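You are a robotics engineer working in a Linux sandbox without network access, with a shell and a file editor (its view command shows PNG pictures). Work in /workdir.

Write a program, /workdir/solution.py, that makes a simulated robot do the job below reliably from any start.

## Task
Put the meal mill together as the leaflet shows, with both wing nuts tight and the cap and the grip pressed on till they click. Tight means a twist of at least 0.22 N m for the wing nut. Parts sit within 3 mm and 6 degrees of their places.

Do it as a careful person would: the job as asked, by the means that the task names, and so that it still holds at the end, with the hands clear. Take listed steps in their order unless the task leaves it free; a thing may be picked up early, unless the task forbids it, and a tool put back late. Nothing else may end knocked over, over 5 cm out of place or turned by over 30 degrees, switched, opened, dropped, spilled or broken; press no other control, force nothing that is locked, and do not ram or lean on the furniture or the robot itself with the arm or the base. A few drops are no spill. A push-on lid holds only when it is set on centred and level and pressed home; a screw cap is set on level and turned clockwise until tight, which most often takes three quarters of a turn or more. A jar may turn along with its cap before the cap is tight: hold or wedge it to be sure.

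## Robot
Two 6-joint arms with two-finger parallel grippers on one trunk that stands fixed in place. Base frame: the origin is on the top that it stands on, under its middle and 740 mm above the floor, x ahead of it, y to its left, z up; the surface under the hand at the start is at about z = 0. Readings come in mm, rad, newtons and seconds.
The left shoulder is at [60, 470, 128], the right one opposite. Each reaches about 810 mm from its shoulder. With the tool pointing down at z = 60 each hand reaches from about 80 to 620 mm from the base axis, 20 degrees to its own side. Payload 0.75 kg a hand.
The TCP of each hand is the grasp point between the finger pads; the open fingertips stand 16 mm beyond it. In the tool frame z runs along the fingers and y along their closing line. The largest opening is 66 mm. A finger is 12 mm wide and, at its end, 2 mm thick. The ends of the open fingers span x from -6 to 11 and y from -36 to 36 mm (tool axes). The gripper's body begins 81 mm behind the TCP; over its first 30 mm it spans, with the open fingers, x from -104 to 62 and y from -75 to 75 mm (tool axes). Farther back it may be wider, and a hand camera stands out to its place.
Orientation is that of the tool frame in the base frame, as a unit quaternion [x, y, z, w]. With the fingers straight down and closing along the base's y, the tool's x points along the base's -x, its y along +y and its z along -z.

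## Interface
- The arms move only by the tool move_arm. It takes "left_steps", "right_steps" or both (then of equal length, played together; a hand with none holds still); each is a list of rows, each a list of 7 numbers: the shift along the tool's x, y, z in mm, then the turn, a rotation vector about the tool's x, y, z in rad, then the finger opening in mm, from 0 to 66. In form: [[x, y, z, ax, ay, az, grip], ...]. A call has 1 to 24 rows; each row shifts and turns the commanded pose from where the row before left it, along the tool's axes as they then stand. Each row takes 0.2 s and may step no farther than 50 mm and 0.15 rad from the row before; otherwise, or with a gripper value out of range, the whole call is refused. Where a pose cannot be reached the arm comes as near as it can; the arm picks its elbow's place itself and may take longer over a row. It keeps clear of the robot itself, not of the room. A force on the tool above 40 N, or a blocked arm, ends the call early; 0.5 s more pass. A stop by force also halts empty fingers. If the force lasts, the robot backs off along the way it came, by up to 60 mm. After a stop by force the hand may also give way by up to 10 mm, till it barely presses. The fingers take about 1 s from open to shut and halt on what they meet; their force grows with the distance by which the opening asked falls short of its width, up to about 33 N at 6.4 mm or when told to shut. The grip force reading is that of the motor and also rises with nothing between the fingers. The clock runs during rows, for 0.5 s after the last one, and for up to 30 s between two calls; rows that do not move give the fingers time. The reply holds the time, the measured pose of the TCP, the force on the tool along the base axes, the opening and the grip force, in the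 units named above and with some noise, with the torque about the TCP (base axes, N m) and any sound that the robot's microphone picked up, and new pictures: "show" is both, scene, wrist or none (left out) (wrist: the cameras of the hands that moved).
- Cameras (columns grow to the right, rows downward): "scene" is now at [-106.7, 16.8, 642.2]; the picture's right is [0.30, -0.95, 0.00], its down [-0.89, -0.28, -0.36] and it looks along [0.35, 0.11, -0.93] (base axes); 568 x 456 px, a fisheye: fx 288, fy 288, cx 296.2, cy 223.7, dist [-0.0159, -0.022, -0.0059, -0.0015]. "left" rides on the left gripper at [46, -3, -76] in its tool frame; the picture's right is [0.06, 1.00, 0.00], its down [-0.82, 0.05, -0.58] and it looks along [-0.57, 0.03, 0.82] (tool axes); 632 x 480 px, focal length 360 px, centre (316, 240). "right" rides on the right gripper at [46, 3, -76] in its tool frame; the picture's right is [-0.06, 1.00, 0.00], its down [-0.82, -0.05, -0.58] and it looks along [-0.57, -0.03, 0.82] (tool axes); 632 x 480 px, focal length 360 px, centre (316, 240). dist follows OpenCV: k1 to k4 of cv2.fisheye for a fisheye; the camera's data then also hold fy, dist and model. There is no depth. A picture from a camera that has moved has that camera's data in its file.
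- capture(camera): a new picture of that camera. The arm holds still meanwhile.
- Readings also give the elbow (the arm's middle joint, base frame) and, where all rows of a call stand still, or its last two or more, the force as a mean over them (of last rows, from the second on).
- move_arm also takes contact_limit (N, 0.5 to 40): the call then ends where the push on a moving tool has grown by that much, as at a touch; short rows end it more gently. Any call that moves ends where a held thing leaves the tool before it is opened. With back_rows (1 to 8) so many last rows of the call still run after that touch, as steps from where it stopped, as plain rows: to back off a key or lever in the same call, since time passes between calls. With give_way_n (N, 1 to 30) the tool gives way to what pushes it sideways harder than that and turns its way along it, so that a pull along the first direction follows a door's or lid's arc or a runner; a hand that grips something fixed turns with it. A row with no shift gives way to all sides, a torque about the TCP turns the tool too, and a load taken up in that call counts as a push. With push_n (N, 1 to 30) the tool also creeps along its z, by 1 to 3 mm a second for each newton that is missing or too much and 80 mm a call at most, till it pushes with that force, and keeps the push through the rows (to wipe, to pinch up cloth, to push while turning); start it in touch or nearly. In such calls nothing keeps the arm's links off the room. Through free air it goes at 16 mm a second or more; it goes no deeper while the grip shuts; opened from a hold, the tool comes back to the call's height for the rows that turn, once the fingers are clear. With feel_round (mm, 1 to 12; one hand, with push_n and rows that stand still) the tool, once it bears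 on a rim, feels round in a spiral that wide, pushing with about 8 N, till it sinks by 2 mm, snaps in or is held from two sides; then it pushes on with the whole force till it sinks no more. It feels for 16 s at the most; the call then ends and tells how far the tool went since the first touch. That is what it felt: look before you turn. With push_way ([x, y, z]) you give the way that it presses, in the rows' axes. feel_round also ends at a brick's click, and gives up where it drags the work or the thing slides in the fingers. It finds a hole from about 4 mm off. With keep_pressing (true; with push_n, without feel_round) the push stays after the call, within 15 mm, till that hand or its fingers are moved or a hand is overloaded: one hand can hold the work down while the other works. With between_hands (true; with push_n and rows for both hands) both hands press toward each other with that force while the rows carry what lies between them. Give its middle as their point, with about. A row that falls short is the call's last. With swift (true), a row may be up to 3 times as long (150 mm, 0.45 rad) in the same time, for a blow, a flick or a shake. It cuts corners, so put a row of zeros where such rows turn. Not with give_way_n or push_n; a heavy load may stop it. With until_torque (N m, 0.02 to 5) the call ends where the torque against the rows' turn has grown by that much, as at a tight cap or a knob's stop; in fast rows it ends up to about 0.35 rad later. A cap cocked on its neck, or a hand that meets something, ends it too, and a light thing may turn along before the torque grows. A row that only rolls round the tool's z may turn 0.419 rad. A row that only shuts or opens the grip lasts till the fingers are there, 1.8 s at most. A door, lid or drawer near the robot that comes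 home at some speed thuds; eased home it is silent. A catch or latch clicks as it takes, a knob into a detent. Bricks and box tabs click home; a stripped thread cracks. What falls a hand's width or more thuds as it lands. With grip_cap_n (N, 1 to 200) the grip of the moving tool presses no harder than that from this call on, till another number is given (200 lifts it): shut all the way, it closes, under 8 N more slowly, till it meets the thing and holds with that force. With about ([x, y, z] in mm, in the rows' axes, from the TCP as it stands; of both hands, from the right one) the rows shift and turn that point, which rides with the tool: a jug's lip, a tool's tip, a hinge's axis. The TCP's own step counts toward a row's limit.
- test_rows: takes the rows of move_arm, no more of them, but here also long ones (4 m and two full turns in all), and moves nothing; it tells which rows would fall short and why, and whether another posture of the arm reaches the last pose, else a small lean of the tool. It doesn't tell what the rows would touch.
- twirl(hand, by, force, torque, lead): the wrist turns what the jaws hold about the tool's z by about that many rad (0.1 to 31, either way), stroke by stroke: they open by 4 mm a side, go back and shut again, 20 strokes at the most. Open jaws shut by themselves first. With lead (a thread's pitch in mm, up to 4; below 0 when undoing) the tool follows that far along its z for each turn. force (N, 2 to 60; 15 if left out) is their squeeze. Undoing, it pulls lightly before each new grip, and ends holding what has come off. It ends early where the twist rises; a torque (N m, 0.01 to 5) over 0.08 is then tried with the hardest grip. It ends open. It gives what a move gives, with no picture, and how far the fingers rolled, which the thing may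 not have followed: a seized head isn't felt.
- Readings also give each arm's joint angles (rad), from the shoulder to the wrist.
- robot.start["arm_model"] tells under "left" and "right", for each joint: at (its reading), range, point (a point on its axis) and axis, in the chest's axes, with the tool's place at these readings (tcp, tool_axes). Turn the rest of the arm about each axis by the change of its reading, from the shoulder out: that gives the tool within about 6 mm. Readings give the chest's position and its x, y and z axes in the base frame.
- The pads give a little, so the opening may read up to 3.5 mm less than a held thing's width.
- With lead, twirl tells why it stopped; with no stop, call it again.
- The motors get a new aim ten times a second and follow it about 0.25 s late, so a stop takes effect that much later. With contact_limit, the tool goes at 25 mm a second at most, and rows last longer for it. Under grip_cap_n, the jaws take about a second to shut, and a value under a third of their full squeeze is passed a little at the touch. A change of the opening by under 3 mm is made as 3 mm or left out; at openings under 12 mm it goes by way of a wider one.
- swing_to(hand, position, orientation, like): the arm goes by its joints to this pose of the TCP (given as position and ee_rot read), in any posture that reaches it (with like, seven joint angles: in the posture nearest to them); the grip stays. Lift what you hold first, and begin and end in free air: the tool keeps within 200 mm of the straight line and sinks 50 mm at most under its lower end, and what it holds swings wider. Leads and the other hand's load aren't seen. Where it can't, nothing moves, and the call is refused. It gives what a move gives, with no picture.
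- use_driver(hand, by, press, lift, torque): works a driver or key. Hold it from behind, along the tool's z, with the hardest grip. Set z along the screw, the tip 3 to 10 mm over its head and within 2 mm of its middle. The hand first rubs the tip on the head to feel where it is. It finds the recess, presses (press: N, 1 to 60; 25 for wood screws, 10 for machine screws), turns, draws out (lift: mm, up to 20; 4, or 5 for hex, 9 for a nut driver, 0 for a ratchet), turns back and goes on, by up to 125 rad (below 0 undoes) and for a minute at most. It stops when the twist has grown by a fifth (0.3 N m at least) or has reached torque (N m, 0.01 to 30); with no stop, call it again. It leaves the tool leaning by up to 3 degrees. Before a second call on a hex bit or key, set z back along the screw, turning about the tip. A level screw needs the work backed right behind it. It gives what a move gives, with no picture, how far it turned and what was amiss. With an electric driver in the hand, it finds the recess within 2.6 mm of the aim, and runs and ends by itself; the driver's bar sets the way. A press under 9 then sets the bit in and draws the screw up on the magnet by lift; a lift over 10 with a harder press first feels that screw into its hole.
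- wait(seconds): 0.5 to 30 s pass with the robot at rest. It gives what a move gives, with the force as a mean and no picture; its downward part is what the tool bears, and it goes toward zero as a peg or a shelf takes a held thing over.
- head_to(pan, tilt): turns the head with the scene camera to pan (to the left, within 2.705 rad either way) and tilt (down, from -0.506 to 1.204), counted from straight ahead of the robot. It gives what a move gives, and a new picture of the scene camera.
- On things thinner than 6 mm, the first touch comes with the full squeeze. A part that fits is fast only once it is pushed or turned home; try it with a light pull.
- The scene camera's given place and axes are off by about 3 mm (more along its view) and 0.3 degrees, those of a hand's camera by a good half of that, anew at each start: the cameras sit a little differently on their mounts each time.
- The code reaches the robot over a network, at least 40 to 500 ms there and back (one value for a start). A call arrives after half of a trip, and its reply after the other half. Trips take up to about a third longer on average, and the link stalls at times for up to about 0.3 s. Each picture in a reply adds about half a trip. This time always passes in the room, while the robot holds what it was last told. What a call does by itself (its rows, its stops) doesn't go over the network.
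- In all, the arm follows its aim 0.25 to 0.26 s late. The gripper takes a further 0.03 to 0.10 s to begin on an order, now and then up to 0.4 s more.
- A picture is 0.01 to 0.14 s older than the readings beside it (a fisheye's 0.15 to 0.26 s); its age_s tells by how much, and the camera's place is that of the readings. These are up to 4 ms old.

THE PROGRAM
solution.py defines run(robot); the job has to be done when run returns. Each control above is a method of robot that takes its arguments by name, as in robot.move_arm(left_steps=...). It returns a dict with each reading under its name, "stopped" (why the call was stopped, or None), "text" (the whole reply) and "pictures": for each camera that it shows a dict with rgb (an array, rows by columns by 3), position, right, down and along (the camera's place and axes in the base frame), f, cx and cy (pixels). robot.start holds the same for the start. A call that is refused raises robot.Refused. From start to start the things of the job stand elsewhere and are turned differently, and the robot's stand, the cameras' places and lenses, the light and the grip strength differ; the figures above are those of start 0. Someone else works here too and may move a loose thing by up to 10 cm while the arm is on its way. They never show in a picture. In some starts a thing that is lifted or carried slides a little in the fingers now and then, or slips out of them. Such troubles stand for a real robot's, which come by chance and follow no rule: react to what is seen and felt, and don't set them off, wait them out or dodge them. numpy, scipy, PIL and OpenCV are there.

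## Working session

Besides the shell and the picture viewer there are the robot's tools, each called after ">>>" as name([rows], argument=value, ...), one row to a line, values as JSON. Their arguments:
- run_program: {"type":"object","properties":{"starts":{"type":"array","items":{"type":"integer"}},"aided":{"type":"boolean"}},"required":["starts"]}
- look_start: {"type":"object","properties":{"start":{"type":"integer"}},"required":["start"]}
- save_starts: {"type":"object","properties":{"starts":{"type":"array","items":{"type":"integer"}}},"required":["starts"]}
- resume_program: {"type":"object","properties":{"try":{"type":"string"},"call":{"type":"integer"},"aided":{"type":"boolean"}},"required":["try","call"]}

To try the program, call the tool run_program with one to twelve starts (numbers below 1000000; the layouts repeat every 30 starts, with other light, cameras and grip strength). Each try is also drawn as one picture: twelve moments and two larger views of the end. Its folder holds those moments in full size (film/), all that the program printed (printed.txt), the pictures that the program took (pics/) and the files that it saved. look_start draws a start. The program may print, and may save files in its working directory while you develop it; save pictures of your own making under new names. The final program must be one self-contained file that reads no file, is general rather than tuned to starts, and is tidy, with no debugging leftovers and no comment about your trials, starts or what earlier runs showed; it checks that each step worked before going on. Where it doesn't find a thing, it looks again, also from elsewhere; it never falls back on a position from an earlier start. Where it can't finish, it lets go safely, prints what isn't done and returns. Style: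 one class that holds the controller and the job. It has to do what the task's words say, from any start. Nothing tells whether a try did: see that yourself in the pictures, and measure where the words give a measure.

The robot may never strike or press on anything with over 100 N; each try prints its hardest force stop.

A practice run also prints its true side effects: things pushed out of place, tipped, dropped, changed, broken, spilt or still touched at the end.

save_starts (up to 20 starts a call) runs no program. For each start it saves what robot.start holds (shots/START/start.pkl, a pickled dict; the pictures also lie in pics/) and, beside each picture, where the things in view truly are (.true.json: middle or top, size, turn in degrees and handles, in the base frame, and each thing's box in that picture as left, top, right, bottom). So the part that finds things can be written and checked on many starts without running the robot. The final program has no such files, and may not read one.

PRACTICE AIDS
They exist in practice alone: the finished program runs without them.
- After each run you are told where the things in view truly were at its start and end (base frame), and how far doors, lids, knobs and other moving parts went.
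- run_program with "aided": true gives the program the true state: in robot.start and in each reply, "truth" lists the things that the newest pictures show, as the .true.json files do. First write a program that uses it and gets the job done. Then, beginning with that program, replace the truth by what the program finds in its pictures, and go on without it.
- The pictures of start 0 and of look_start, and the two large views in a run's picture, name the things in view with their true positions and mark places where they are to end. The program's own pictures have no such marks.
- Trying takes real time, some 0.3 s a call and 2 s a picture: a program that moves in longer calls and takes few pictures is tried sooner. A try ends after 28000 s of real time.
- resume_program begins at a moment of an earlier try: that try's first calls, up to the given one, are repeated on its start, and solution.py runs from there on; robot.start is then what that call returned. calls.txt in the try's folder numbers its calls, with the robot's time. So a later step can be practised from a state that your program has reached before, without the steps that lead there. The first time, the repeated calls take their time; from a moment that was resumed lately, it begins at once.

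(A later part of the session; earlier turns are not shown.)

```bash
cd /workdir && sed -n 1,520p src/g_work.py
```

```text
    # ---------------------------------------------------------------------- handling

    def track(self, hand, view):
        """Finds, in the hand's own picture, how its load lies in the fingers."""
        arm, tool = self.arms[hand], self.pose_at(hand)
        load, sigma, pinch = arm.load, (1.5, 0.5, 1.5, 0.02, 0.06, 0.03), tool @ shift(3, 0, 9)
        slid = Record(**vars(load))
        improve([view], load, sigma, pinch, hops_for(load.kind, (0, 2.5), (2, 2.5), (4, 0.1)))
        if load.fit < 0.6:
            starts = [pinch @ shift(z=z) @ ry(tilt) @ inv(pinch) @ slid.pose
                      for z in (-5, 0, 5) for tilt in np.linspace(-0.6, 0.6, 13)]
            locate([view], slid, starts, 8, (3, 3, 3, 0.05, 0.05, 0.05), level=False, keep=5)
            improve([view], slid, sigma, pinch, hops_for(load.kind, (4, 0.06)))
            if slid.fit > load.fit + 0.06:
                load.pose, load.fit = slid.pose, slid.fit
        arm.held = inv(tool) @ load.pose
        return load.fit

    def check_hold(self, hand):
        """Looks whether the load has shifted in the fingers and, if it has, notes its new place."""
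        arm = self.arms[hand]
        held, kind = arm.held, arm.load.kind
        self.track(hand, self.look(hand))
        moved = norm(placed(arm.held, kind.cloud) - placed(held, kind.cloud), axis=1).mean()
        self.report('   hold moved %.1f' % moved, arm.load, self.pose_at(hand) @ held)
        if moved < 2 + kind.radius / 50:
            arm.held, arm.load.pose = held, self.pose_at(hand) @ held

    def side_views(self, hand, target, count):
        """Pictures of the work by the other hand, from sides well apart and clear of this hand's later poses."""
        arm, views = self.arms[hand], []
        own = unit(target - (self.pose_at(hand) @ arm.lens)[:3, 3])
        keep_off = [self.arm_cloud(hand, q) for q in self.joints_for(hand, np.array(arm.later)) if joint_room(q) > -0.5]

        def cost_of(rays):
            alike = sum((unit(rays[:, :2]) @ unit(view.pose[:2, 2])) ** 2 for view in views)
            return 4 * alike + (unit(rays) @ own) ** 2 + norm(rays, axis=1) / 150 + abs(unit(rays)[:, 2])

        for _ in range(count):
            if self.face(OTHER[hand], target, 22, (180, 220, 270, 330), (8, 18, 30, 42), cost_of, keep_off, 90):
                views.append(self.look(OTHER[hand]))
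        return views

    def turning_parts(self):
        """The shaft, once it is seated, and after it all that turns with it."""
        return sorted((t for t in self.things if t.seated and t.name in TURNING), key=lambda t: t.name != 'shaft')

    def move_shaft(self, pose):
        """Notes a new pose of the shaft, for the parts on it too."""
        change = pose @ inv(self.named('shaft').pose)
        for part in self.turning_parts():
            part.pose = change @ part.pose

    def upright_shaft(self):
        """The shaft's pose when it does not lean: in the middle of its bearing, and of the bridge."""
        foot, heading = self.mill.pose @ STAGES[1].seat, self.named('shaft').pose[:3, 0]
        x, y, z = next((placed(inv(foot), t.pose[:3, 3]) for t in self.all_named('bridge') if t.seated), (0, 0, 1))
        heading = heading @ foot[:3, :3]
        return foot @ nudge([0, 0, 0, -y / z, x / z, 0]) @ rz(np.arctan2(heading[1], heading[0]))

    def sight(self, hand, focus, thing=None, sides=2):
        """Fits the cameras, the shaft and one more thing to pictures of the mill near a point.

        The thing is the hand's load, or else a part that is given.
        """
        arm = self.arms[hand]
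        arm.trim = np.eye(4)
        views = [self.look(hand)]
        if thing is None:
            thing, sigma = arm.load, (2, 2, 2, 0.03, 0.03, 0.02)
            thing.pose = self.pose_at(hand) @ arm.held
            self.track(hand, views[0])
        else:
            sigma = (3, 3, 0.3, 0.003, 0.003, 0.02) if thing.name == 'pan' else (1, 1, 3, 0.02, 0.02, 0.1)
        views += self.side_views(hand, focus, sides)
        given, turning = views[0].pose, [t for t in self.turning_parts() if t is not thing]
        if turning:
            self.move_shaft(self.upright_shaft())
        groups = [joined([t for t in self.things if t.seated and t is not thing and t.name not in TURNING])]
        groups += [joined(turning)] if turning else []
        freedoms = [loose(view, (1, 1, 1, 0.004, 0.004, 0.004), shift(*focus)) for view in views]
        refine(views, groups[:1], freedoms, (6, 4, 3, 2), [*groups[1:], thing], focus)
        for shaft in groups[1:]:
            lean = 0.004 if any(t.name == 'bush' for t in turning) else 0.03
            headings = [np.arctan2(*view.pose[1::-1, 2]) for view in views[1:] or views]
            leans = (lean, lean if abs(np.sin(headings[0] - headings[-1])) > 0.4 else 0.0007)
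            foot = shift(*placed(shaft.pose, (0, 0, 15))) @ rz(headings[0])
            freedoms.append(loose(shaft, (0.1, 0.1, 0.5, *leans, 0.1), foot))
            hops = hops_for(KINDS['shaft'], *((3 + i, size * leans[i]) for size in (1.5, 0.7) for i in (0, 1)))
            improve(views, shaft, freedoms[-1].sigma, foot, hops, [groups[0], thing])
        if thing is arm.load:
            thing.pose = views[0].pose @ inv(given) @ thing.pose
        freedoms.append(loose(thing, sigma, shift(*middle_of(thing))))
        hops = hops_for(thing.kind, (0, 2.5), (1, 2.5), (2, 2.5))
        improve(views, thing, sigma, freedoms[-1].pivot, hops, groups)
        freedoms = [loose(free.item, free.sigma, free.pivot, free.pivot @ free.rest) for free in freedoms]
        refine(views, [*groups, thing], freedoms, (9, 6, 4, 3, 2, 2), focus=focus)
        if turning:
            pose = thing.pose
            self.move_shaft(groups[1].pose)
            thing.pose = pose
        tool = thing.pose @ inv(arm.held) if thing is arm.load else views[0].pose @ inv(arm.lens)
        arm.trim = inv(self.pose_at(hand)) @ tool
        return views

    def grasp(self, thing, hand, grip):
        """Closes the hand, which stands before a part, on it. Returns whether it holds it."""
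        arm, goal = self.arms[hand], thing.pose @ grip.pose
        self.straight(hand, goal @ shift(z=-12), 7)
        self.straight(hand, goal, 4)
        if self.error_from(hand, goal, goal[:3, 2]) > 1.5:
            self.settle(hand, goal, goal[:3, 2], tolerance=1.2, tries=2)
        self.report('grasp', Record(pose=self.pose_at(hand)), goal)
        self.open_to(hand, 0)
        if abs(arm.opening + 1.5 - grip.width) > 3 + grip.width / 8:
            self.report('bad width %.1f' % arm.opening, thing, thing.pose)
            self.release(hand, grip)
            return False
        arm.held = inv(self.pose_at(hand)) @ thing.pose
        arm.held[1, 3] = inv(grip.pose)[1, 3]
        arm.load, arm.width = thing, arm.opening
        return True

    def pick(self, thing, move):
        """Takes a part up from where it rests. Returns whether the hand holds it."""
        hand, grip, arm = move.hand, move.grip, self.arms[move.hand]
        thing.pose = thing.pose @ move.turn
        self.park(OTHER[hand])
        poses = [thing.pose @ grip.pose @ shift(z=-back) for back in (0, 20, 32, grip.run_up)]
        openings = np.minimum(grip.width + np.array([32, 22, 14]), FULL_OPENING)
        gaps = [min(7, self.least_gap(hand, poses, self.fixtures([thing]), opening)) for opening in openings]
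        arm.order = next(opening for opening, room in zip(openings, gaps) if room > gaps[-1] - 0.3)
        if not self.travel(hand, self.joints_for(hand, poses[-1])):
            return False
        self.straight(hand, poses[2])
        view, before = self.look(hand), thing.pose
        locate([view], thing, [before], 4, (1.5, 1.5, 0.7, 0.004, 0.004, 0.03), level=False)
        self.report('pre-grasp', thing, before)
        if thing.score < 0.25:
            thing.pose = before
            self.straight(hand, poses[-1])
            return False
        move.origin = thing.pose
        if not self.grasp(thing, hand, grip):
            return False
        self.straight(hand, shift(z=35) @ self.pose_at(hand), 6)
        before = thing.pose
        self.track(hand, self.look(hand))
        self.report('in hand', thing, before)
        return True

    def release(self, hand, grip):
        """Lets go and backs away."""
        self.arms[hand].load = None
        self.open_to(hand, grip.width + 9)
        self.straight(hand, self.pose_at(hand) @ shift(z=15 - grip.run_up))

    def set_down(self, move, place):
        """Sets the load down at a resting pose. Returns whether it got there."""
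        hand, arm = move.hand, self.arms[move.hand]
        thing = arm.load
        if not self.travel(hand, self.joints_for(hand, shift(z=35) @ place @ inv(arm.held))):
            return False
        self.track(hand, self.look(hand))
        goal = place @ inv(arm.held)
        self.straight(hand, shift(z=10) @ goal, 7)
        self.straight(hand, shift(z=-0.5) @ goal, 3, touching=True)
        self.report('set down', thing, place)
        self.release(hand, move.grip)
        thing.pose = place
        return True

    # ----------------------------------------------------------------------- fitting

    def before_seat(self, step, move, distance):
        """The pose of a part on its way, so far before its seat."""
        pose = self.seat_of(step) @ shift(*(-distance * step.seat[:3, :3].T @ step.way)) @ move.goal
        if step.name == 'bridge' and distance > 40:
            pose = shift(*(placed(self.named('shaft').pose, (0, 0, 196)) - self.mill.pose[:3, 3])[:2]) @ pose
        return pose

    def tool_for(self, step, move, distance):
        return self.before_seat(step, move, distance) @ inv(self.arms[move.hand].held)

    def ahead(self, step, move):
        """How far the load has still to go."""
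        return (self.seat_of(step) - self.arms[move.hand].load.pose)[:3, 3] @ self.way_of(step)

    def advance(self, step, move, distance, stride):
        """Moves the load on along its way, a stride at a time, till it is there or falls short."""
        ahead = self.ahead(step, move)
        for target in np.linspace(ahead, distance, int(abs(ahead - distance) / stride) + 2)[1:]:
            self.straight(move.hand, self.tool_for(step, move, target), 2.5, touching=True, onward=True)
            if self.ahead(step, move) - target > 4.5:
                break

    def wiggle(self, step, move):
        """Presses the load lightly on what stops it, while it circles and turns a little."""
        hand, share = move.hand, np.linspace(0, 1, 24)
        sway = 1.4 * np.sin(pi * share) * [np.cos(6 * pi * share), np.sin(6 * pi * share)]
        poses = (self.before_seat(step, move, self.ahead(step, move) - 3.5) @ shift(*sway)
                 @ rz(step.slew * np.sin(2 * pi * share)) @ inv(self.arms[hand].held))
        path = self.joints_for(hand, poses)
        if joint_room(path).min() > -0.12:
            self.follow(hand, path, touching=True, onward=True)

    def aim_at(self, step, move, gate):
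        """Lines the load up, by sight, just before a gate."""
        hand, way = move.hand, self.way_of(step)
        for _ in range(3):
            self.sight(hand, placed(self.before_seat(step, move, gate), step.nose))
            self.report('sighted', self.arms[hand].load, self.before_seat(step, move, gate + 4))
            if gate != step.gates[0]:
                self.right_shaft()
            goal = self.tool_for(step, move, gate + 4)
            error = self.error_from(hand, goal, way)
            miss = self.settle(hand, goal, way, 4.0)
            self.report('settled %.2f' % miss, self.arms[hand].load, self.before_seat(step, move, gate + 4))
            if error < 3:
                break

    def right_shaft(self):
        """Lets the part that is threaded on the loose shaft lead it upright."""
        if self.turning_parts() and not any(bush.seated for bush in self.all_named('bush')):
            self.move_shaft(self.upright_shaft())

    def pass_gate(self, step, move, gate):
        """Leads the load through a gate. Returns whether it got through."""
        hand, past = move.hand, max(gate - 9, move.drop, step.click)
        for attempt in range(4):
            if gate == step.gates[0] or attempt:
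                self.aim_at(step, move, gate)
            else:
                self.advance(step, move, gate + 3, 14)
            for wiggles in range(2):
                if wiggles:
                    self.wiggle(step, move)
                self.advance(step, move, past, 5)
                self.check_hold(hand)
                self.report('gate %d/%d short %.1f' % (gate, wiggles, self.ahead(step, move) - past), self.arms[hand].load, self.before_seat(step, move, gate))
                if self.ahead(step, move) < past + 3:
                    self.right_shaft()
                    return True
            self.straight(hand, shift(*(-8 * self.way_of(step))) @ self.pose_at(hand), 3, touching=True)
        return False

    def seat_error(self, step, move, thing):
        """Finds a part that was let go on the mill. Returns how far it stands off its seat."""
        thing.pose, sigma = self.before_seat(step, move, 0), (1, 1, 3, 0.02, 0.02, 0.1)
        views = self.sight(move.hand, middle_of(thing), thing, 1)
        best = thing.fit + 0.1, thing.pose
        for distance in range(6, int(step.gates[0]) + 8, 6) if thing.fit < 0.55 else ():
            thing.pose = self.before_seat(step, move, distance)
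            refine(views, [thing], [loose(thing, sigma)], (9, 5, 3, 2), [t for t in self.things if t.seated])
            best = max(best, (thing.fit, thing.pose), key=lambda trial: trial[0])
        thing.fit, thing.pose = best
        self.report('let go', thing, self.before_seat(step, move, 0))
        error = step_of(inv(self.before_seat(step, move, 0)) @ thing.pose)
        return max(abs(error[:3] @ move.goal[:3, :3].T @ step.seat[:3, :3].T @ step.way), 25 * norm(error[3:5]))

    def insert(self, step, move):
        """Brings the load to its seat and lets go of it there. Returns whether it sits there."""
        hand, arm = move.hand, self.arms[move.hand]
        thing, gate = arm.load, step.gates[0]
        entry = shift(z=30 * step.way[0]) @ self.tool_for(step, move, step.entry)
        if not self.travel(hand, self.joints_for(hand, entry)):
            return False
        self.straight(hand, self.tool_for(step, move, step.entry))
        arm.later = [self.tool_for(step, move, distance) @ shift(z=-back)
                     for distance, back in ((step.entry, 0), (gate, 0), (0, 0), (0, move.grip.run_up - 15))]
        if step.entry > gate + 40:
            self.sight(hand, middle_of(thing), sides=1)
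            self.report('entry', thing, self.before_seat(step, move, step.entry))
        self.straight(hand, self.tool_for(step, move, gate + 7), 5)
        for _ in range(3):
            try:
                gates = [gate for gate in step.gates if gate < self.ahead(step, move) + 3]
                if not all(self.pass_gate(step, move, gate) for gate in gates):
                    break
                self.advance(step, move, move.drop or step.click - 3, 10)
                self.report('seat', thing, self.before_seat(step, move, 0))
                slipped = False
            except InterruptedError as slip:
                print(slip)
                slipped = True
            self.release(hand, move.grip)
            error = self.seat_error(step, move, thing)
            if thing.fit < 0.45 and slipped:
                raise InterruptedError(f'the {thing.name} is not on its seat')
            if error < max(2.2, move.drop - 1) + step.click or thing.fit < 0.45:
                if thing.fit < 0.45:
                    thing.pose = self.before_seat(step, move, 0)
                thing.seated = True
                return True
            self.open_to(hand, move.grip.width + 12)
            if not self.grasp(thing, hand, move.grip):
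                return False
        self.straight(hand, self.tool_for(step, move, step.entry), 5, touching=True)
        self.straight(hand, entry)
        return False

    # --------------------------------------------------------------------- fastening

    def stand_over(self, thing, height, opening, offset=3.6):
        """Brings fingertips, as upright as can be, to a height on the axis of a part on the mill.

        Returns the hand that stands there, or None.
        """
        point = placed(thing.pose, (0, 0, height))
        for lean, hand in product(range(0, 31, 2), sorted(SIDE, key=lambda hand: norm(SHOULDER[hand] - point))):
            axes = pointing(np.arctan2(*(point - SHOULDER[hand])[1::-1]), radians(lean)) @ shift(-offset, 0, -16)
            poses = shift(*point) @ shift(z=np.array([0, 32])) @ axes
            if joint_room(self.joints_for(hand, poses)).min() > 0.04:
                break
        else:
            return None
        self.park(OTHER[hand])
        self.arms[hand].order = FULL_OPENING
        if not self.travel(hand, self.joints_for(hand, poses[1])):
            return None
        self.arms[hand].later = [pose @ rz(roll) for pose in poses for roll in np.linspace(-2.8, 2.8, 9)]
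        self.sight(hand, point, thing)
        self.open_to(hand, opening)
        goal = shift(*placed(thing.pose, (0, 0, height))) @ axes
        miss = self.settle(hand, goal, tolerance=0.8)
        self.report('over lean %d miss %.1f' % (lean, miss), Record(pose=self.pose_at(hand)), goal)
        return hand if miss < 2.5 else None

    def roll(self, hand, angle, pace=0.14, **options):
        """Turns the last joint alone, clockwise from above, to an angle. Returns whether it got there."""
        arm = self.arms[hand]
        goal = np.append(arm.stance[:5], SIDE[hand] * angle)
        first = np.append(arm.stance[:5], arm.goal[5])
        path = np.linspace(first, goal, int(abs(goal - first).max() / pace) + 2)[1:]
        return self.follow(hand, path, touching=True, onward=True, **options)

    def twist(self, hand):
        """The torque with which the work resists a clockwise turn."""
        return -np.dot(self.reply[hand + '_moment'], forward(hand, self.arms[hand].joints)[:3, 2])

    def tighten(self, nut):
        """Runs a wing nut down its post, with the fingers as a fork between its wings."""
        bottom = self.named('bridge').pose[2, 3] + 10
        hand = self.stand_over(nut, bottom + 10.5 - nut.pose[2, 3], 50, 0.0)
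        if not hand:
            return False
        arm, last, tight = self.arms[hand], 2.7, False
        arm.stance, wings = arm.goal, (inv(self.pose_at(hand)) @ nut.pose)[:2, 1]
        angle = (SIDE[hand] * arm.joints[5] + np.arctan2(wings[1], wings[0]) + 2.8) % pi - 2.8
        for stroke in range(16):
            self.roll(hand, angle)
            self.open_to(hand, 22)
            if not self.roll(hand, last, 0.07, until_torque=0.16):
                self.report('stop twist %.2f at %.2f' % (self.twist(hand), SIDE[hand] * arm.joints[5]), nut, nut.pose)
                for angle in np.arange(SIDE[hand] * arm.joints[5], last + 0.1, 0.025):
                    self.roll(hand, angle)
                    self.report('  twist %.2f at %.3f/%.3f' % (self.twist(hand), angle, SIDE[hand] * arm.joints[5]), nut, nut.pose)
                    tight = self.twist(hand) > TIGHT
                    if tight:
                        break
            self.report('stroke twist %.2f' % self.twist(hand), nut, nut.pose)
            self.roll(hand, SIDE[hand] * arm.joints[5] - 0.3)
            self.open_to(hand, 50)
            self.peek(hand, nut)
            if tight:
                break
            angle = last - pi - 0.95
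        self.straight(hand, shift(z=32) @ self.pose_at(hand))
        return self.confirm(nut, hand, bottom) and tight

    def peek(self, *_):
        pass

    def confirm(self, thing, hand, height):
        """Whether a part that was driven home is seen at this height."""
        self.open_to(hand, FULL_OPENING)
        start = shift(z=height - thing.pose[2, 3]) @ thing.pose
        thing.pose = start
        views = self.sight(hand, middle_of(thing), thing, 1)
        if thing.name == 'wing nut':
            locate(views, thing, start @ rz(np.arange(0, pi, 0.15)), 3, (0.5, 0.5, 3, 0.02, 0.02, 0.1), level=False)
        self.report('confirm', thing, start)
        return thing.pose[2, 3] < height + 2.0

    def press(self, step, thing):
        """Pushes on the top of a part with the closed fingers, by small steps, till it clicks."""
        hand = self.stand_over(thing, thing.kind.mesh.corners[:, 2].max() + 3, 0)
        if not hand:
            return False
        arm, clicks = self.arms[hand], self.clicks
        start, rest, push = self.pose_at(hand), np.array(self.reply[hand + '_wrist_force']), np.zeros(3)
        for _ in range(50):
            clicked = self.clicks > clicks
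            aside = 0.12 * (push[:2] - push[:2].clip(-3, 3))
            moved = self.send(hand, [shift(*aside, -2.5 if push[2] < 18 else -1.2) @ arm.aim])
            push = self.reply[hand + '_wrist_force'] - rest
            self.report('push %s' % push.round(), Record(pose=self.pose_at(hand)), start)
            if clicked or not moved or push[2] > 34 or norm((self.pose_at(hand) - start)[:2, 3]) > 6:
                break
        self.straight(hand, start, 3, touching=True, onward=True)
        self.straight(hand, shift(z=29) @ start)
        return self.confirm(thing, hand, self.seat_of(step)[2, 3]) and self.clicks > clicks

    def square_crank(self):
        """Turns the crank by its grip till it lies along the bridge, as in the leaflet."""
        grip, axis = self.named('grip'), self.mill.pose
        for _ in range(3):
            x, y, _ = placed(inv(axis), grip.pose[:3, 3])
            hand = abs(x) > 2 and self.stand_over(grip, 40, 48)
            if not hand:
                break
            x, y, _ = placed(inv(axis), grip.pose[:3, 3])
            turn = axis @ rz(np.arctan2(-x, -y)) @ inv(axis)
            goal = turn @ self.pose_at(hand)
            self.open_to(hand, 0)
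            self.straight(hand, goal, 2, touching=True, onward=True)
            self.release(hand, Record(width=40, run_up=55))
            self.move_shaft(turn @ self.named('shaft').pose)
            self.confirm(grip, hand, grip.pose[2, 3])

    # ----------------------------------------------------------------------- the job

    def report(self, *_):
        pass

    def fetch(self, step):
        """A loose part for a stage, just seen from near; None if none can be found."""
        side, searches = np.sign(step.seat[1, 3]), 0
        for _ in range(9):
            spare = [thing for thing in self.all_named(step.name) if not thing.seated]
            if not spare:
                self.search(step.name, searches % 2 == 1)
                searches += 1
                continue
            thing = max(spare, key=lambda thing: side * thing.pose[1, 3])
            if self.inspect(thing):
                return thing
        return None

    def handle(self, thing, step=None, depth=0):
        """Makes one move with a part, or with one that is in its way.

        Returns whether the part has come to its seat or, without a stage, to a free spot.
        """
        move = self.plan(thing, step)
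        if move is None:
            blocker = self.blocker(thing, step) if depth < 2 else None
            if blocker is not None and self.inspect(blocker):
                self.handle(blocker, None, depth + 1)
            return False
        try:
            if self.pick(thing, move):
                if self.insert(step, move) if move.final else self.set_down(move, move.goal):
                    return move.final or not step
                if self.arms[move.hand].load is not None and not self.set_down(move, move.origin):
                    raise RuntimeError(f'there is no way to put the {thing.name} down')
        except InterruptedError as slip:
            print(slip)
            self.straight(move.hand, shift(z=30) @ self.pose_at(move.hand))
            self.forget(thing)
            self.search(thing.name, False)
        else:
            self.failures.append((move.hand, id(move.grip)))
        return False

    def make_room(self):
        """Moves the parts that are in the way to free spots."""
        for _ in range(10):
            misplaced = self.misplaced()
            if not misplaced:
                break
            thing = misplaced[self.random.integers(len(misplaced))]
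            if self.inspect(thing):
                self.handle(thing)
            elif thing.name in self.missing():
                self.search(thing.name, False)

    def fit_part(self, step):
        """Does one stage of the leaflet. Returns whether it is done."""
        for _ in range(10):
            thing = self.fetch(step)
            if thing is None:
                return False
            clicks = self.clicks
            if self.handle(thing, step):
                if step.name == 'wing nut':
                    return any(self.tighten(thing) for _ in range(2))
                return not step.click or self.clicks > clicks or any(self.press(step, thing) for _ in range(3))
        return False

    def prepare(self):
        """Calibrates the arms and finds all things. Returns whether the mill was found."""
        if not self.find_mill():
            return False
        self.take_over()
        for hand in SIDE:
            self.park(hand)
        self.find_clutter()
        self.find(self.survey(self.calibrate()), ['block', 'board', *self.missing()])
        if self.missing():
            self.search(None, True)
        return True
```

```bash
cd /workdir && cat src/a_geo.py src/b_models.py src/b_parts.py
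```

```text
"""Puts the meal mill together with two arms, by sight and by touch.

Lengths are in mm and angles in rad. A pose is a 4x4 frame in the robot's base frame.
The parts are known as meshes, which are fitted to the edges in the pictures. The arms
are calibrated on the mill's body, so all planning is done in true poses.
"""
from itertools import product
from types import SimpleNamespace as Record

import cv2
import numpy as np
from numpy import pi, radians
from numpy.linalg import inv, norm
from scipy.ndimage import percentile_filter
from scipy.optimize import least_squares
from scipy.sparse.csgraph import dijkstra
from scipy.spatial import ConvexHull, cKDTree
from scipy.spatial.transform import Rotation

# ---------------------------------------------------------------------------- frames


def spin(axis, angle):
    """The frame, or stack of frames, turned about axis 0, 1 or 2."""
    angle = np.asarray(angle, float)
    out = np.tile(np.eye(4), angle.shape + (1, 1))
    a, b = (axis + 1) % 3, (axis + 2) % 3
    out[..., a, a] = out[..., b, b] = np.cos(angle)
    out[..., b, a], out[..., a, b] = np.sin(angle), -np.sin(angle)
    return out


def rx(angle):
    return spin(0, angle)


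def ry(angle):
    return spin(1, angle)


def rz(angle):
    return spin(2, angle)


def shift(x=0.0, y=0.0, z=0.0):
    """The frame, or stack of frames, shifted by x, y and z."""
    offset = np.stack(np.broadcast_arrays(x, y, z), -1)
    out = np.tile(np.eye(4), offset.shape[:-1] + (1, 1))
    out[..., :3, 3] = offset
    return out


def nudge(step):
    """The frame for a shift and a rotation vector."""
    out = shift(*step[:3])
    out[:3, :3] = Rotation.from_rotvec(step[3:]).as_matrix()
    return out


def step_of(pose):
    """The shift and the rotation vector of a frame or of a stack of frames."""
    turn = Rotation.from_matrix(pose[..., :3, :3]).as_rotvec()
    return np.concatenate([pose[..., :3, 3], turn], -1)


def placed(pose, points):
    return np.asarray(points, float) @ pose[:3, :3].T + pose[:3, 3]


def unit(vectors):
    return vectors / (norm(vectors, axis=-1, keepdims=True) + 1e-12)


def box_corners(points):
    return np.array(list(product(*zip(points.min(0), points.max(0)))))


def between(first, last, count):
    """Poses in even steps along the straight way; the last is included, the first is not."""
    step = step_of(inv(first) @ last)
    return np.array([first @ nudge(step * (i + 1) / count) for i in range(count)])


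def pointing(yaw, pitch):
    """The tool's axes with the fingers down, leant towards the heading yaw by pitch."""
    return rz(yaw) @ ry(pi - np.asarray(pitch))


# ------------------------------------------------------------------------------ arms

SIDE = {'left': -1.0, 'right': 1.0}
OTHER = {'left': 'right', 'right': 'left'}
SHOULDER = {hand: np.array([60.0, -470.0 * side, 128.0]) for hand, side in SIDE.items()}
UPPER_ARM, ELBOW_BEND, FOREARM, HAND_LENGTH = 305.88, 0.19595, 300.0, 199.75
JOINT_LOW = np.array([-2.9, -1.7, 0.46, -2.95, 0.3, -2.95])
JOINT_HIGH = np.array([2.9, 1.17, 3.0, 2.95, 2.14, 2.95])
JOINT_FRICTION = np.array([4.0, 9.0, 7.0, 3.0, 3.0, 5.0]) * 1e-3
JOINT_LEVER = np.array([450.0, 450.0, 350.0, 200.0, 200.0, 130.0])
FULL_OPENING = 66.0


def links(hand, joints):
    """The frames of the elbow, the wrist and the tool."""
    side, q = SIDE[hand], np.moveaxis(np.asarray(joints, float), -1, 0)
    elbow = shift(*SHOULDER[hand]) @ rz(side * q[0]) @ ry(q[1] + ELBOW_BEND) @ shift(z=UPPER_ARM)
    wrist = elbow @ ry(q[2] - ELBOW_BEND - pi / 2) @ shift(x=FOREARM)
    tool = wrist @ rx(side * q[3]) @ ry(q[4]) @ rx(side * q[5]) @ ry(pi / 2) @ shift(z=HAND_LENGTH)
    return elbow, wrist, tool


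def forward(hand, joints):
    return links(hand, joints)[2]


def backward(hand, pose):
    """The joints for a tool pose or a stack of them; NaN where it is too far."""
    side = SIDE[hand]
    x, y, z = np.moveaxis(pose[..., :3, 3] - pose[..., :3, 2] * HAND_LENGTH - SHOULDER[hand], -1, 0)
    heading, span = np.arctan2(y, x), np.sqrt(x * x + y * y + z * z)
    with np.errstate(invalid='ignore'):
        inner = np.arccos((UPPER_ARM**2 + span**2 - FOREARM**2) / (2 * UPPER_ARM * span))
        elbow = np.arccos((UPPER_ARM**2 + FOREARM**2 - span**2) / (2 * UPPER_ARM * FOREARM))
    lift, bend = np.arctan2(np.hypot(x, y), z) - inner - ELBOW_BEND, pi - elbow + ELBOW_BEND
    m = ry(pi / 2 - lift - bend) @ rz(-heading) @ pose @ ry(-pi / 2)
    return np.stack([side * heading, lift, bend, side * np.arctan2(m[..., 1, 0], -m[..., 2, 0]),
                     np.arccos(np.clip(m[..., 0, 0], -1, 1)),
                     side * np.arctan2(m[..., 0, 1], m[..., 0, 2])], -1)


def joint_room(joints):
    """How far the joints are from their nearest limit; negative where there is no solution."""
    return np.nan_to_num(np.minimum(joints - JOINT_LOW, JOINT_HIGH - joints).min(-1), nan=-1.0)


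def reading_pose(reply, hand):
    pose = shift(*reply[hand + '_position'])
    pose[:3, :3] = Rotation.from_quat(reply[hand + '_ee_rot']).as_matrix()
    return pose


# ---------------------------------------------------------------------------- meshes
# A loft is a stack of closed rings of points, an array of rings by points by 3.


def circle(radius, z, count=24):
    angle = np.arange(count) * 2 * pi / count
    radius *= 1 + (pi / count) ** 2 / 3
    return np.c_[radius * np.cos(angle), radius * np.sin(angle), np.full(count, float(z))]


def square(width, z, count=24):
    ring = circle(1.0, z, count)
    ring[:, :2] *= width / 2 / abs(ring[:, :2]).max(1, keepdims=True)
    return ring


def lathe(*profile, count=24):
    """A turned shape, from (radius, z) pairs or ready rings, going out, up and in again."""
    return np.array([circle(*ring, count) if len(ring) == 2 else ring for ring in profile])


def capped(*rings):
    ends = [np.broadcast_to(ring.mean(0), ring.shape) for ring in (rings[0], rings[-1])]
    return np.array([ends[0], *rings, ends[1]])


def rectangle(x0, x1, y0, y1, z):
    return np.array([(x0, y0, z), (x1, y0, z), (x1, y1, z), (x0, y1, z)], float)


def prism(corners, z0, z1):
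    return capped(*(np.c_[corners, np.full(len(corners), float(z))] for z in (z0, z1)))


def box(x0, x1, y0, y1, z0, z1):
    return capped(rectangle(x0, x1, y0, y1, z0), rectangle(x0, x1, y0, y1, z1))


def octagon(x0, x1, y0, y1, z, cut):
    return np.array([(x0 + cut, y0, z), (x1 - cut, y0, z), (x1, y0 + cut, z), (x1, y1 - cut, z),
                     (x1 - cut, y1, z), (x0 + cut, y1, z), (x0, y1 - cut, z), (x0, y0 + cut, z)], float)


def soft_box(x0, x1, y0, y1, z0, z1, cut):
    """A box with rounded edges."""
    return capped(*(octagon(x0 + inset, x1 - inset, y0 + inset, y1 - inset, z, cut - 0.6 * inset)
                    for inset, z in ((cut, z0), (0, z0 + cut), (0, z1 - cut), (cut, z1))))


def mouth(ring, x=0.0, y=0.0):
    """The rim of a hole in an upward face."""
    top = ring + (x, y, 0.01)
    return np.array([top - (0, 0, 0.2), top, np.broadcast_to(top.mean(0), top.shape)])


def both_ways(*lofts):
    return [placed(rz(angle), loft) for loft in lofts for angle in (0, pi)]


def solid(*lofts):
    """The mesh of some lofts: corners, triangles, and edges with their two faces' normals."""
    corners, triangles, edges, normals, start = [], [], [], [], 0
    for loft in lofts:
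        index = start + np.arange(loft[..., 0].size).reshape(loft.shape[:2])
        beside, next_point = np.roll(index, -1, 1), np.roll(loft, -1, 1)
        faces = unit(np.cross(next_point[1:] - loft[:-1], loft[1:] - next_point[:-1]))
        triangles += [np.dstack([index[:-1], beside[:-1], beside[1:]]),
                      np.dstack([index[:-1], beside[1:], index[1:]])]
        edges += [np.dstack([index[:-1], index[1:]]), np.dstack([index[1:-1], beside[1:-1]])]
        normals += [np.stack([np.roll(faces, 1, 1), faces], 2), np.stack([faces[:-1], faces[1:]], 2)]
        if np.allclose(loft[0], loft[-1]):
            edges.append(np.c_[index[0], beside[0]])
            normals.append(np.stack([faces[-1], faces[0]], 1))
        corners.append(loft.reshape(-1, 3))
        start += index.size
    corners = np.concatenate(corners)
    triangles = np.concatenate([t.reshape(-1, 3) for t in triangles])
    edges = np.concatenate([e.reshape(-1, 2) for e in edges])
    normals = np.concatenate([n.reshape(-1, 2, 3) for n in normals])
    a, b, c = corners[triangles.T]
    flatness = (normals[:, 0] * normals[:, 1]).sum(1)
    keep = ((norm(corners[edges[:, 0]] - corners[edges[:, 1]], axis=1) > 1e-6)
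            & (flatness < 0.99999) & (norm(normals, axis=2).min(1) > 0.5))
    return Record(corners=corners, triangles=triangles[norm(np.cross(b - a, c - a), axis=1) > 1e-6],
                  edges=edges[keep], normals=normals[keep], sharp=flatness[keep] < 0.65)


def joined(things):
    """Some things as one, with the pose of the first."""
    parts = [(inv(things[0].pose) @ thing.pose, thing.kind.mesh) for thing in things]
    starts = np.cumsum([0] + [len(mesh.corners) for _, mesh in parts])
    columns = zip(*((placed(pose, mesh.corners), mesh.triangles + start, mesh.edges + start,
                     mesh.normals @ pose[:3, :3].T, mesh.sharp) for (pose, mesh), start in zip(parts, starts)))
    mesh = Record(**dict(zip(('corners', 'triangles', 'edges', 'normals', 'sharp'), map(np.concatenate, columns))))
    return Record(kind=Record(mesh=mesh, paint=None, colour=None), pose=things[0].pose)


def cloud_of(mesh, spacing=4.0):
    """Points spread evenly over a mesh."""
    points = []
    for triangle in mesh.corners[mesh.triangles]:
        count = int(norm(triangle - triangle[[1, 2, 0]], axis=1).max() / spacing) + 1
        u, v = np.array(np.triu_indices(count + 1)) / count
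        points.append(np.c_[u, v - u, 1 - v] @ triangle)
    points = np.concatenate(points)
    return points[np.unique(np.round(points / spacing), axis=0, return_index=True)[1]]


# -------------------------------------------------------------------------- the hand

FINGER = ((-30, -15.2, 18.1, 2.8, 19.6), (16, -1.3, 8.5, -0.4, 1.3))      # z, x from, to, y from, to
FINGER_ROOT = ((-75, -24, 24, 4, 24), (-44, -27, 27, 3, 24), (-30, -18, 19, 2.8, 20))
HAND_BOXES = ((-22, 22, -76, 76, -108, -75), (20, 66, -13, 13, -92, -66), (-105, -25, -28, 28, -138, -91),
              (-33, 33, -32, 32, -235, -81))


def finger_loft(sections, opening, side=1, grow=0.0):
    return capped(*(rectangle(x0 - grow, x1 + grow,
                              *sorted(side * (opening / 2 + y) for y in (y0 - grow, y1 + grow)),
                              z + grow * (z > 0)) for z, x0, x1, y0, y1 in sections))


def fingers(opening, grow=0.0, sections=FINGER_ROOT[:2] + FINGER):
    return [finger_loft(sections, opening, side, grow) for side in (-1, 1)]


def planes_of(lofts):
    """The bounding planes of each loft's convex hull, as one padded array."""
    planes = [np.unique(ConvexHull(loft.reshape(-1, 3)).equations.round(6), axis=0) for loft in lofts]
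    return np.array([np.resize(p, (max(map(len, planes)), 4)) for p in planes], np.float32)


HAND_BODY = [box(*size) for size in HAND_BOXES]
BODY_PLANES = planes_of(HAND_BODY)
FINGER_PLANES = planes_of([finger_loft(FINGER, 0), finger_loft(FINGER_ROOT, 0)])
HAND_CLOUD = cloud_of(solid(*HAND_BODY, *fingers(FULL_OPENING)), 10)
HAND_CORNERS = np.unique(np.concatenate([loft[1:-1].reshape(-1, 3) for loft in (*HAND_BODY, *fingers(1.0))]), axis=0)


def within(points, low, high):
    """The points that lie inside a box."""
    (x, y, z), low, high = points.T, np.float32(low), np.float32(high)
    return points.take(np.flatnonzero((x > low[0]) & (x < high[0]) & (y > low[1]) & (y < high[1])
                                      & (z > low[2]) & (z < high[2])), axis=0)


def gap(points, planes):
    """The least distance, or somewhat less, of any of the points from any of the hulls."""
    if not len(points):
        return np.inf
    flat = planes.reshape(-1, 4)
    return float((flat[:, :3] @ points.T + flat[:, 3:]).reshape(*planes.shape[:2], -1).max(1).min())


def rod(start, end, radius):
    """The loft of a rod of the robot."""
    axis = unit(np.subtract(end, start))
    u = unit(np.cross(axis, (0.3, 0.5, 0.8)))
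    ring = circle(radius, 0, int(radius / 2))[:, :2] @ [u, np.cross(axis, u)]
    return np.linspace(start, end, int(norm(np.subtract(end, start)) / 14) + 2)[:, None] + ring


FEET = solid(rod((-10, 0, -10), (-70, 0, 680), 42), lathe((58, 0), (58, 60), (0, 60)),
             *(lathe((112, 0), (112, 14), (72, 16), (72, 85), (60, 90), (60, 165), (0, 165)) + shoulder * (1, 1, 0)
               for shoulder in SHOULDER.values()))
FEET_CLOUD = cloud_of(FEET, 10)


# ------------------------------------------------------------------------- the parts
# Each has its origin in the middle of its bottom. Ears, lugs and wings lie along y.

ROUND = 24
PITCHES = (0, -12, 12, -24, 24, -33, 33, -40, 40, -44, 46, 50, 54)
STEEP_PITCHES = (*PITCHES, -50, -60, 62, -72, 72, -84, 84)


def pinches(width, spots, depth, pitches=PITCHES, headings=(0,), cost=0.0, axes=np.eye(4)):
    """Grips that close on a spot of a part, depth behind the fingertips. The first spot is best."""
    return [Record(width=width, cost=cost + 0.3 * rank + abs(pitch) / 100,
                   pose=shift(*spot) @ axes @ pointing(radians(heading), radians(pitch)) @ shift(-3, 0, depth - 16))
            for rank, spot in enumerate(spots) for heading in headings for pitch in pitches]


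def round_pinches(width, z, depth=5, headings=(0,)):
    """Grips across a turned part; those off its axis are for when it lies on its side."""
    return [*pinches(width, [(0, 0, z)], depth, STEEP_PITCHES, headings),
            *(grip for x in (-2.5, 2.5) for grip in pinches(width, [(x, 0, z)], depth, (-43, -40, 47, 50), headings))]


def kind_of(colour, lofts, order=ROUND, tilts=(0,), grips=(), painted=None):
    """A kind of thing. It looks the same at order turns, and can rest at these tilts about y."""
    mesh = solid(*lofts)
    middle = (mesh.corners.min(0) + mesh.corners.max(0)) / 2
    rests = [ry(radians(tilt)) @ shift(*-middle) for tilt in tilts]
    radius = norm(mesh.corners - middle, axis=1).max()
    cloud = cloud_of(mesh, 3.0 if len(grips) or len(lofts) > 9 and radius < 200 else 6.0 if radius < 90 else 12.0)
    for grip in grips:
        seen = placed(inv(grip.pose), cloud)
        grip.run_up = max(55.0, 40 - seen[(abs(seen[:, :2]) < (35, grip.width / 2 + 25)).all(1), 2].min())
    return Record(colour=colour, mesh=mesh, paint=solid(*lofts[:painted]), cloud=cloud, middle=middle,
                  radius=radius, order=order,
                  rests=[shift(z=-placed(rest, mesh.corners)[:, 2].min()) @ rest for rest in rests],
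                  grips=[g for g in grips if gap(placed(inv(g.pose), cloud), BODY_PLANES) > 8])


def tray_ring(inset, z):
    return octagon(inset - 29, 29 - inset, inset - 28, 60 - inset, z, 2.0)


POST = 74.0
CRANK_ARM = 110.0
LEG = np.array([(-49.6, 33.6), (-41.6, 30.6), (49.6, 30.6), (49.6, 49.6), (-49.6, 49.6)])
WING = placed(rz(pi / 2) @ rx(pi / 2),
              prism([(7.5, 2), (12, 3), (19, 12), (19, 20), (12.3, 21), (7.5, 13)], -2, 2))
PANELS = list(product(range(6, 200, 88), range(-204, 200, 102)))
WALL_PINCHES = [Record(width=2.0, cost=0.1 + abs(pitch) / 100 + abs(abs(side) - 30) / 200,
                       pose=rz(radians(side)) @ shift(48.5, 0, 47) @ ry(radians(24))
                       @ pointing(way * pi / 2, radians(pitch)) @ shift(-3, 0, -8))
                for side in (-45, -30, -15, 0, 15, 30, 45) for way in (-1, 1) for pitch in (-20, 0, 20, 35)]

KINDS = {
    'mill': kind_of('red', [
        box(-73.8, 58.8, -83.6, 83.6, 0.4, 8), box(-49.6, 49.6, -49.6, 49.6, 46.8, 73.4),
        box(40, 49.6, -31, 31, 8, 46.8), prism(LEG, 8, 46.8)[:-1], prism(LEG[::-1] * (1, -1), 8, 46.8)[:-1],
        lathe((37, 73.4), (37, 95.2), (29.1, 95.2), (29.1, 80.1), (23.6, 80.1), (23.6, 74.2), (4.6, 74.2),
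              (4.6, 74.1), count=32),
        *(lathe((5, 8), (5, 8.6), (0, 9.5), count=12) + (x, y, 0) for x in (-57.9, 43.7) for y in (-69.6, 69.6)),
        *both_ways(soft_box(-12.4, 12.4, 46, 86.1, 49.2, 72.4, 1.6), mouth(rectangle(28.8, 36.7, -6, 6, 95.2)),
                   lathe((3.85, 73), (3.85, 206.1), (2.9, 207.9), (0, 207.9), count=16) + (0, POST, 0))], 1),
    'pan': kind_of('dark', [
        soft_box(-6, 6, -60, -24, 10, 32, 1.4),
        capped(tray_ring(0, 0), tray_ring(0, 34), tray_ring(1.2, 34), tray_ring(1.2, 1.2))], 1,
        grips=[*pinches(12, [(0, -43, 22), (0, -48, 22)], 10, (0, -8, 8, -15, 15, -20, 20, -25, 25, -35, 35, 45), (90, 270)),
               *pinches(58, [(0, 10, 24), (0, -12, 24), (0, 35, 24)], 8, PITCHES, (90, 270), 0.5),
               *pinches(1.2, [(0, 59.4, 27)], 8, PITCHES, (0, 180), 1.0)],
        painted=1),
    'shaft': kind_of('steel', [
        lathe((0, 0), (2.8, 0), (4, 2), (4, 22), (8, 22), (8, 27.5), square(10, 27.5), square(10, 91),
              (5, 96.6), (5, 166), square(7.1, 166), square(7.1, 178.2), (2.9, 184), (2.9, 193.2), (1.5, 196),
              (0, 196))], 4, (91.2,),
        pinches(10, [(0, 0, 135), (0, 0, 110)], 12, STEEP_PITCHES, (0, 22, 45, 68))),
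    'cone burr': kind_of('dark', [
        lathe(square(10.3, 0), (20.7, 0), (17.75, 17), (12.35, 34), square(10.3, 34), square(10.3, 0))], 4, (0, 104, 180),
        pinches(34, [(0, 0, 24), (0, 0, 16)], 8, STEEP_PITCHES, range(0, 90, 15))),
    'worm': kind_of('gold', [
        lathe(square(10.4, 0), (11.1, 0), (11.1, 32), square(10.4, 32), square(10.4, 0))], 4, (0, 90),
        pinches(23, [(0, 0, 19)], 8, STEEP_PITCHES, range(0, 90, 15))),
    'ring burr': kind_of('dark', [
        lathe((23.3, 0), (28.75, 0), (28.75, 28), (23.3, 28), (23.3, 0), count=32),
        *both_ways(box(-4.5, 4.5, 28.4, 35.6, 8, 17.7))], 2, (0,),
        pinches(58, [(0, 0, 20), (0, 0, 16)], 8, STEEP_PITCHES, range(45, 136, 9))),
    'hopper': kind_of('steel', [
        lathe((31, 0), (32.6, 0), (32.6, 14.5), (57.8, 66), (55.5, 66), (29.9, 13.4), (23.3, 13), (23.3, 10), (31, 10),
              (31, 0), count=32),
        *both_ways(box(-12.8, 12.8, 56.5, 87.6, 60.2, 66), mouth(circle(5.05, 66), 0, POST))], 2,
        grips=WALL_PINCHES, painted=1),
    'spacer': kind_of('dark', [lathe((4.8, 0), (8.8, 0), (8.8, 20), (5.0, 20), (4.8, 0))], ROUND, (0, 90),
                      round_pinches(18, 12, 6)),
    'bridge': kind_of('red', [
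        box(-14, 14, -90, 90, 0, 10), mouth(circle(8.1, 10)), *both_ways(mouth(circle(4.8, 10), 0, POST))], 2,
        grips=[*pinches(28, [(0, 0, 5), (0, 20, 5), (0, -20, 5)], 4, PITCHES[:9], (90,)),
               *pinches(28, [(0, 0, 8), (0, 35, 8), (0, -35, 8)], 3, PITCHES[:9], (90,), 0.6)]),
    'bush': kind_of('gold', [
        lathe((5.2, 0), (8, 0), (8, 10), (12.1, 10), (12.1, 22), (5.2, 22), (5.2, 0))], ROUND, (0, 90, 180),
        [*round_pinches(24, 16.5, 4), *pinches(24, [(0, 0, 14)], 4, (-140, -130, 130, 140))]),
    'wing nut': kind_of('gold', [lathe((4.3, 0), (8, 0), (8, 11), (4.3, 11), (4.3, 0)), *both_ways(WING)], 2,
                        (0, 90), [*round_pinches(38, 16),
                                  *pinches(11, [(-4, 0, 5.5)], 4, PITCHES[:9], (90, 270), 1.0, ry(-pi / 2))]),
    'setting ring': kind_of('gold', [lathe((5.2, 0), (16.4, 0), (16.4, 14), (5.3, 14), (5.2, 0))], ROUND, (0, 90),
                            round_pinches(32, 9)),
    'crank': kind_of('dark', [
        lathe((0, 0), (12, 0), (12, 14), square(7.3, 14), square(7.3, 0)), box(8, CRANK_ARM - 7, -7, 7, 5, 13),
        lathe((0, 0), (11, 0), (11, 14), (0, 14)) + (CRANK_ARM, 0, 0),
        lathe((3.9, 14), (3.9, 42.5), (2.5, 45), (0, 45), count=16) + (CRANK_ARM, 0, 0)], 1,
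        grips=pinches(14, [(30, 0, 9), (45, 0, 9), (65, 0, 9)], 5, PITCHES[:9], (0, 180)), painted=3),
    'grip': kind_of('wood', [
        lathe((0, 1), (4.2, 1), (4.2, 0), (13.1, 0), (13.1, 34.5), (15.6, 47.4), (13.3, 57), (8, 60), (0, 60))],
        ROUND, (0, 87), [*pinches(26, [(0, 0, 26)], 8, STEEP_PITCHES), *pinches(31, [(0, 0, 45)], 10)]),
    'cap': kind_of('dark', [lathe((0, 1), (3.2, 1), (3.2, 0), (10, 0), (10, 16), (6, 20), (0, 20))], ROUND,
                   (0, 90, 180), [*round_pinches(20, 10, 6), *pinches(20, [(0, 0, 9)], 5, (-140, -130, 130, 140))]),
    'block': kind_of('brown', [box(-35, 35, -55, 55, 0, 26)], 2),
    'board': kind_of('brown', [box(-50, 50, -50, 50, 0, 12),
                               *(box(x - 3, x + 3, y - 3, y + 3, 12, 20) for x in (-26, 26) for y in (-26, 26))], 4),
    'rest': kind_of('brown', [box(-6, 6, -39, 39, 0, 12), *both_ways(box(-28, 28, 39, 51, 0, 12))], 2),
    'tin': kind_of('gold', [lathe((66, 0), (66, 150)), lathe((66, 150), (66, 176), (0, 176))], painted=1),
    'leaflet': kind_of('red', [placed(shift(-75) @ ry(-pi / 3), loft) for loft in (
        *(mouth(rectangle(x + 12, x + 36, y + 34, y + 68, 0.1)) for x, y in PANELS), box(0, 303, -209, 209, -3, 0),
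        *(mouth(rectangle(x, x + 88, y, y + 102, 0)) for x, y in PANELS))], 1, painted=len(PANELS)),
}
```

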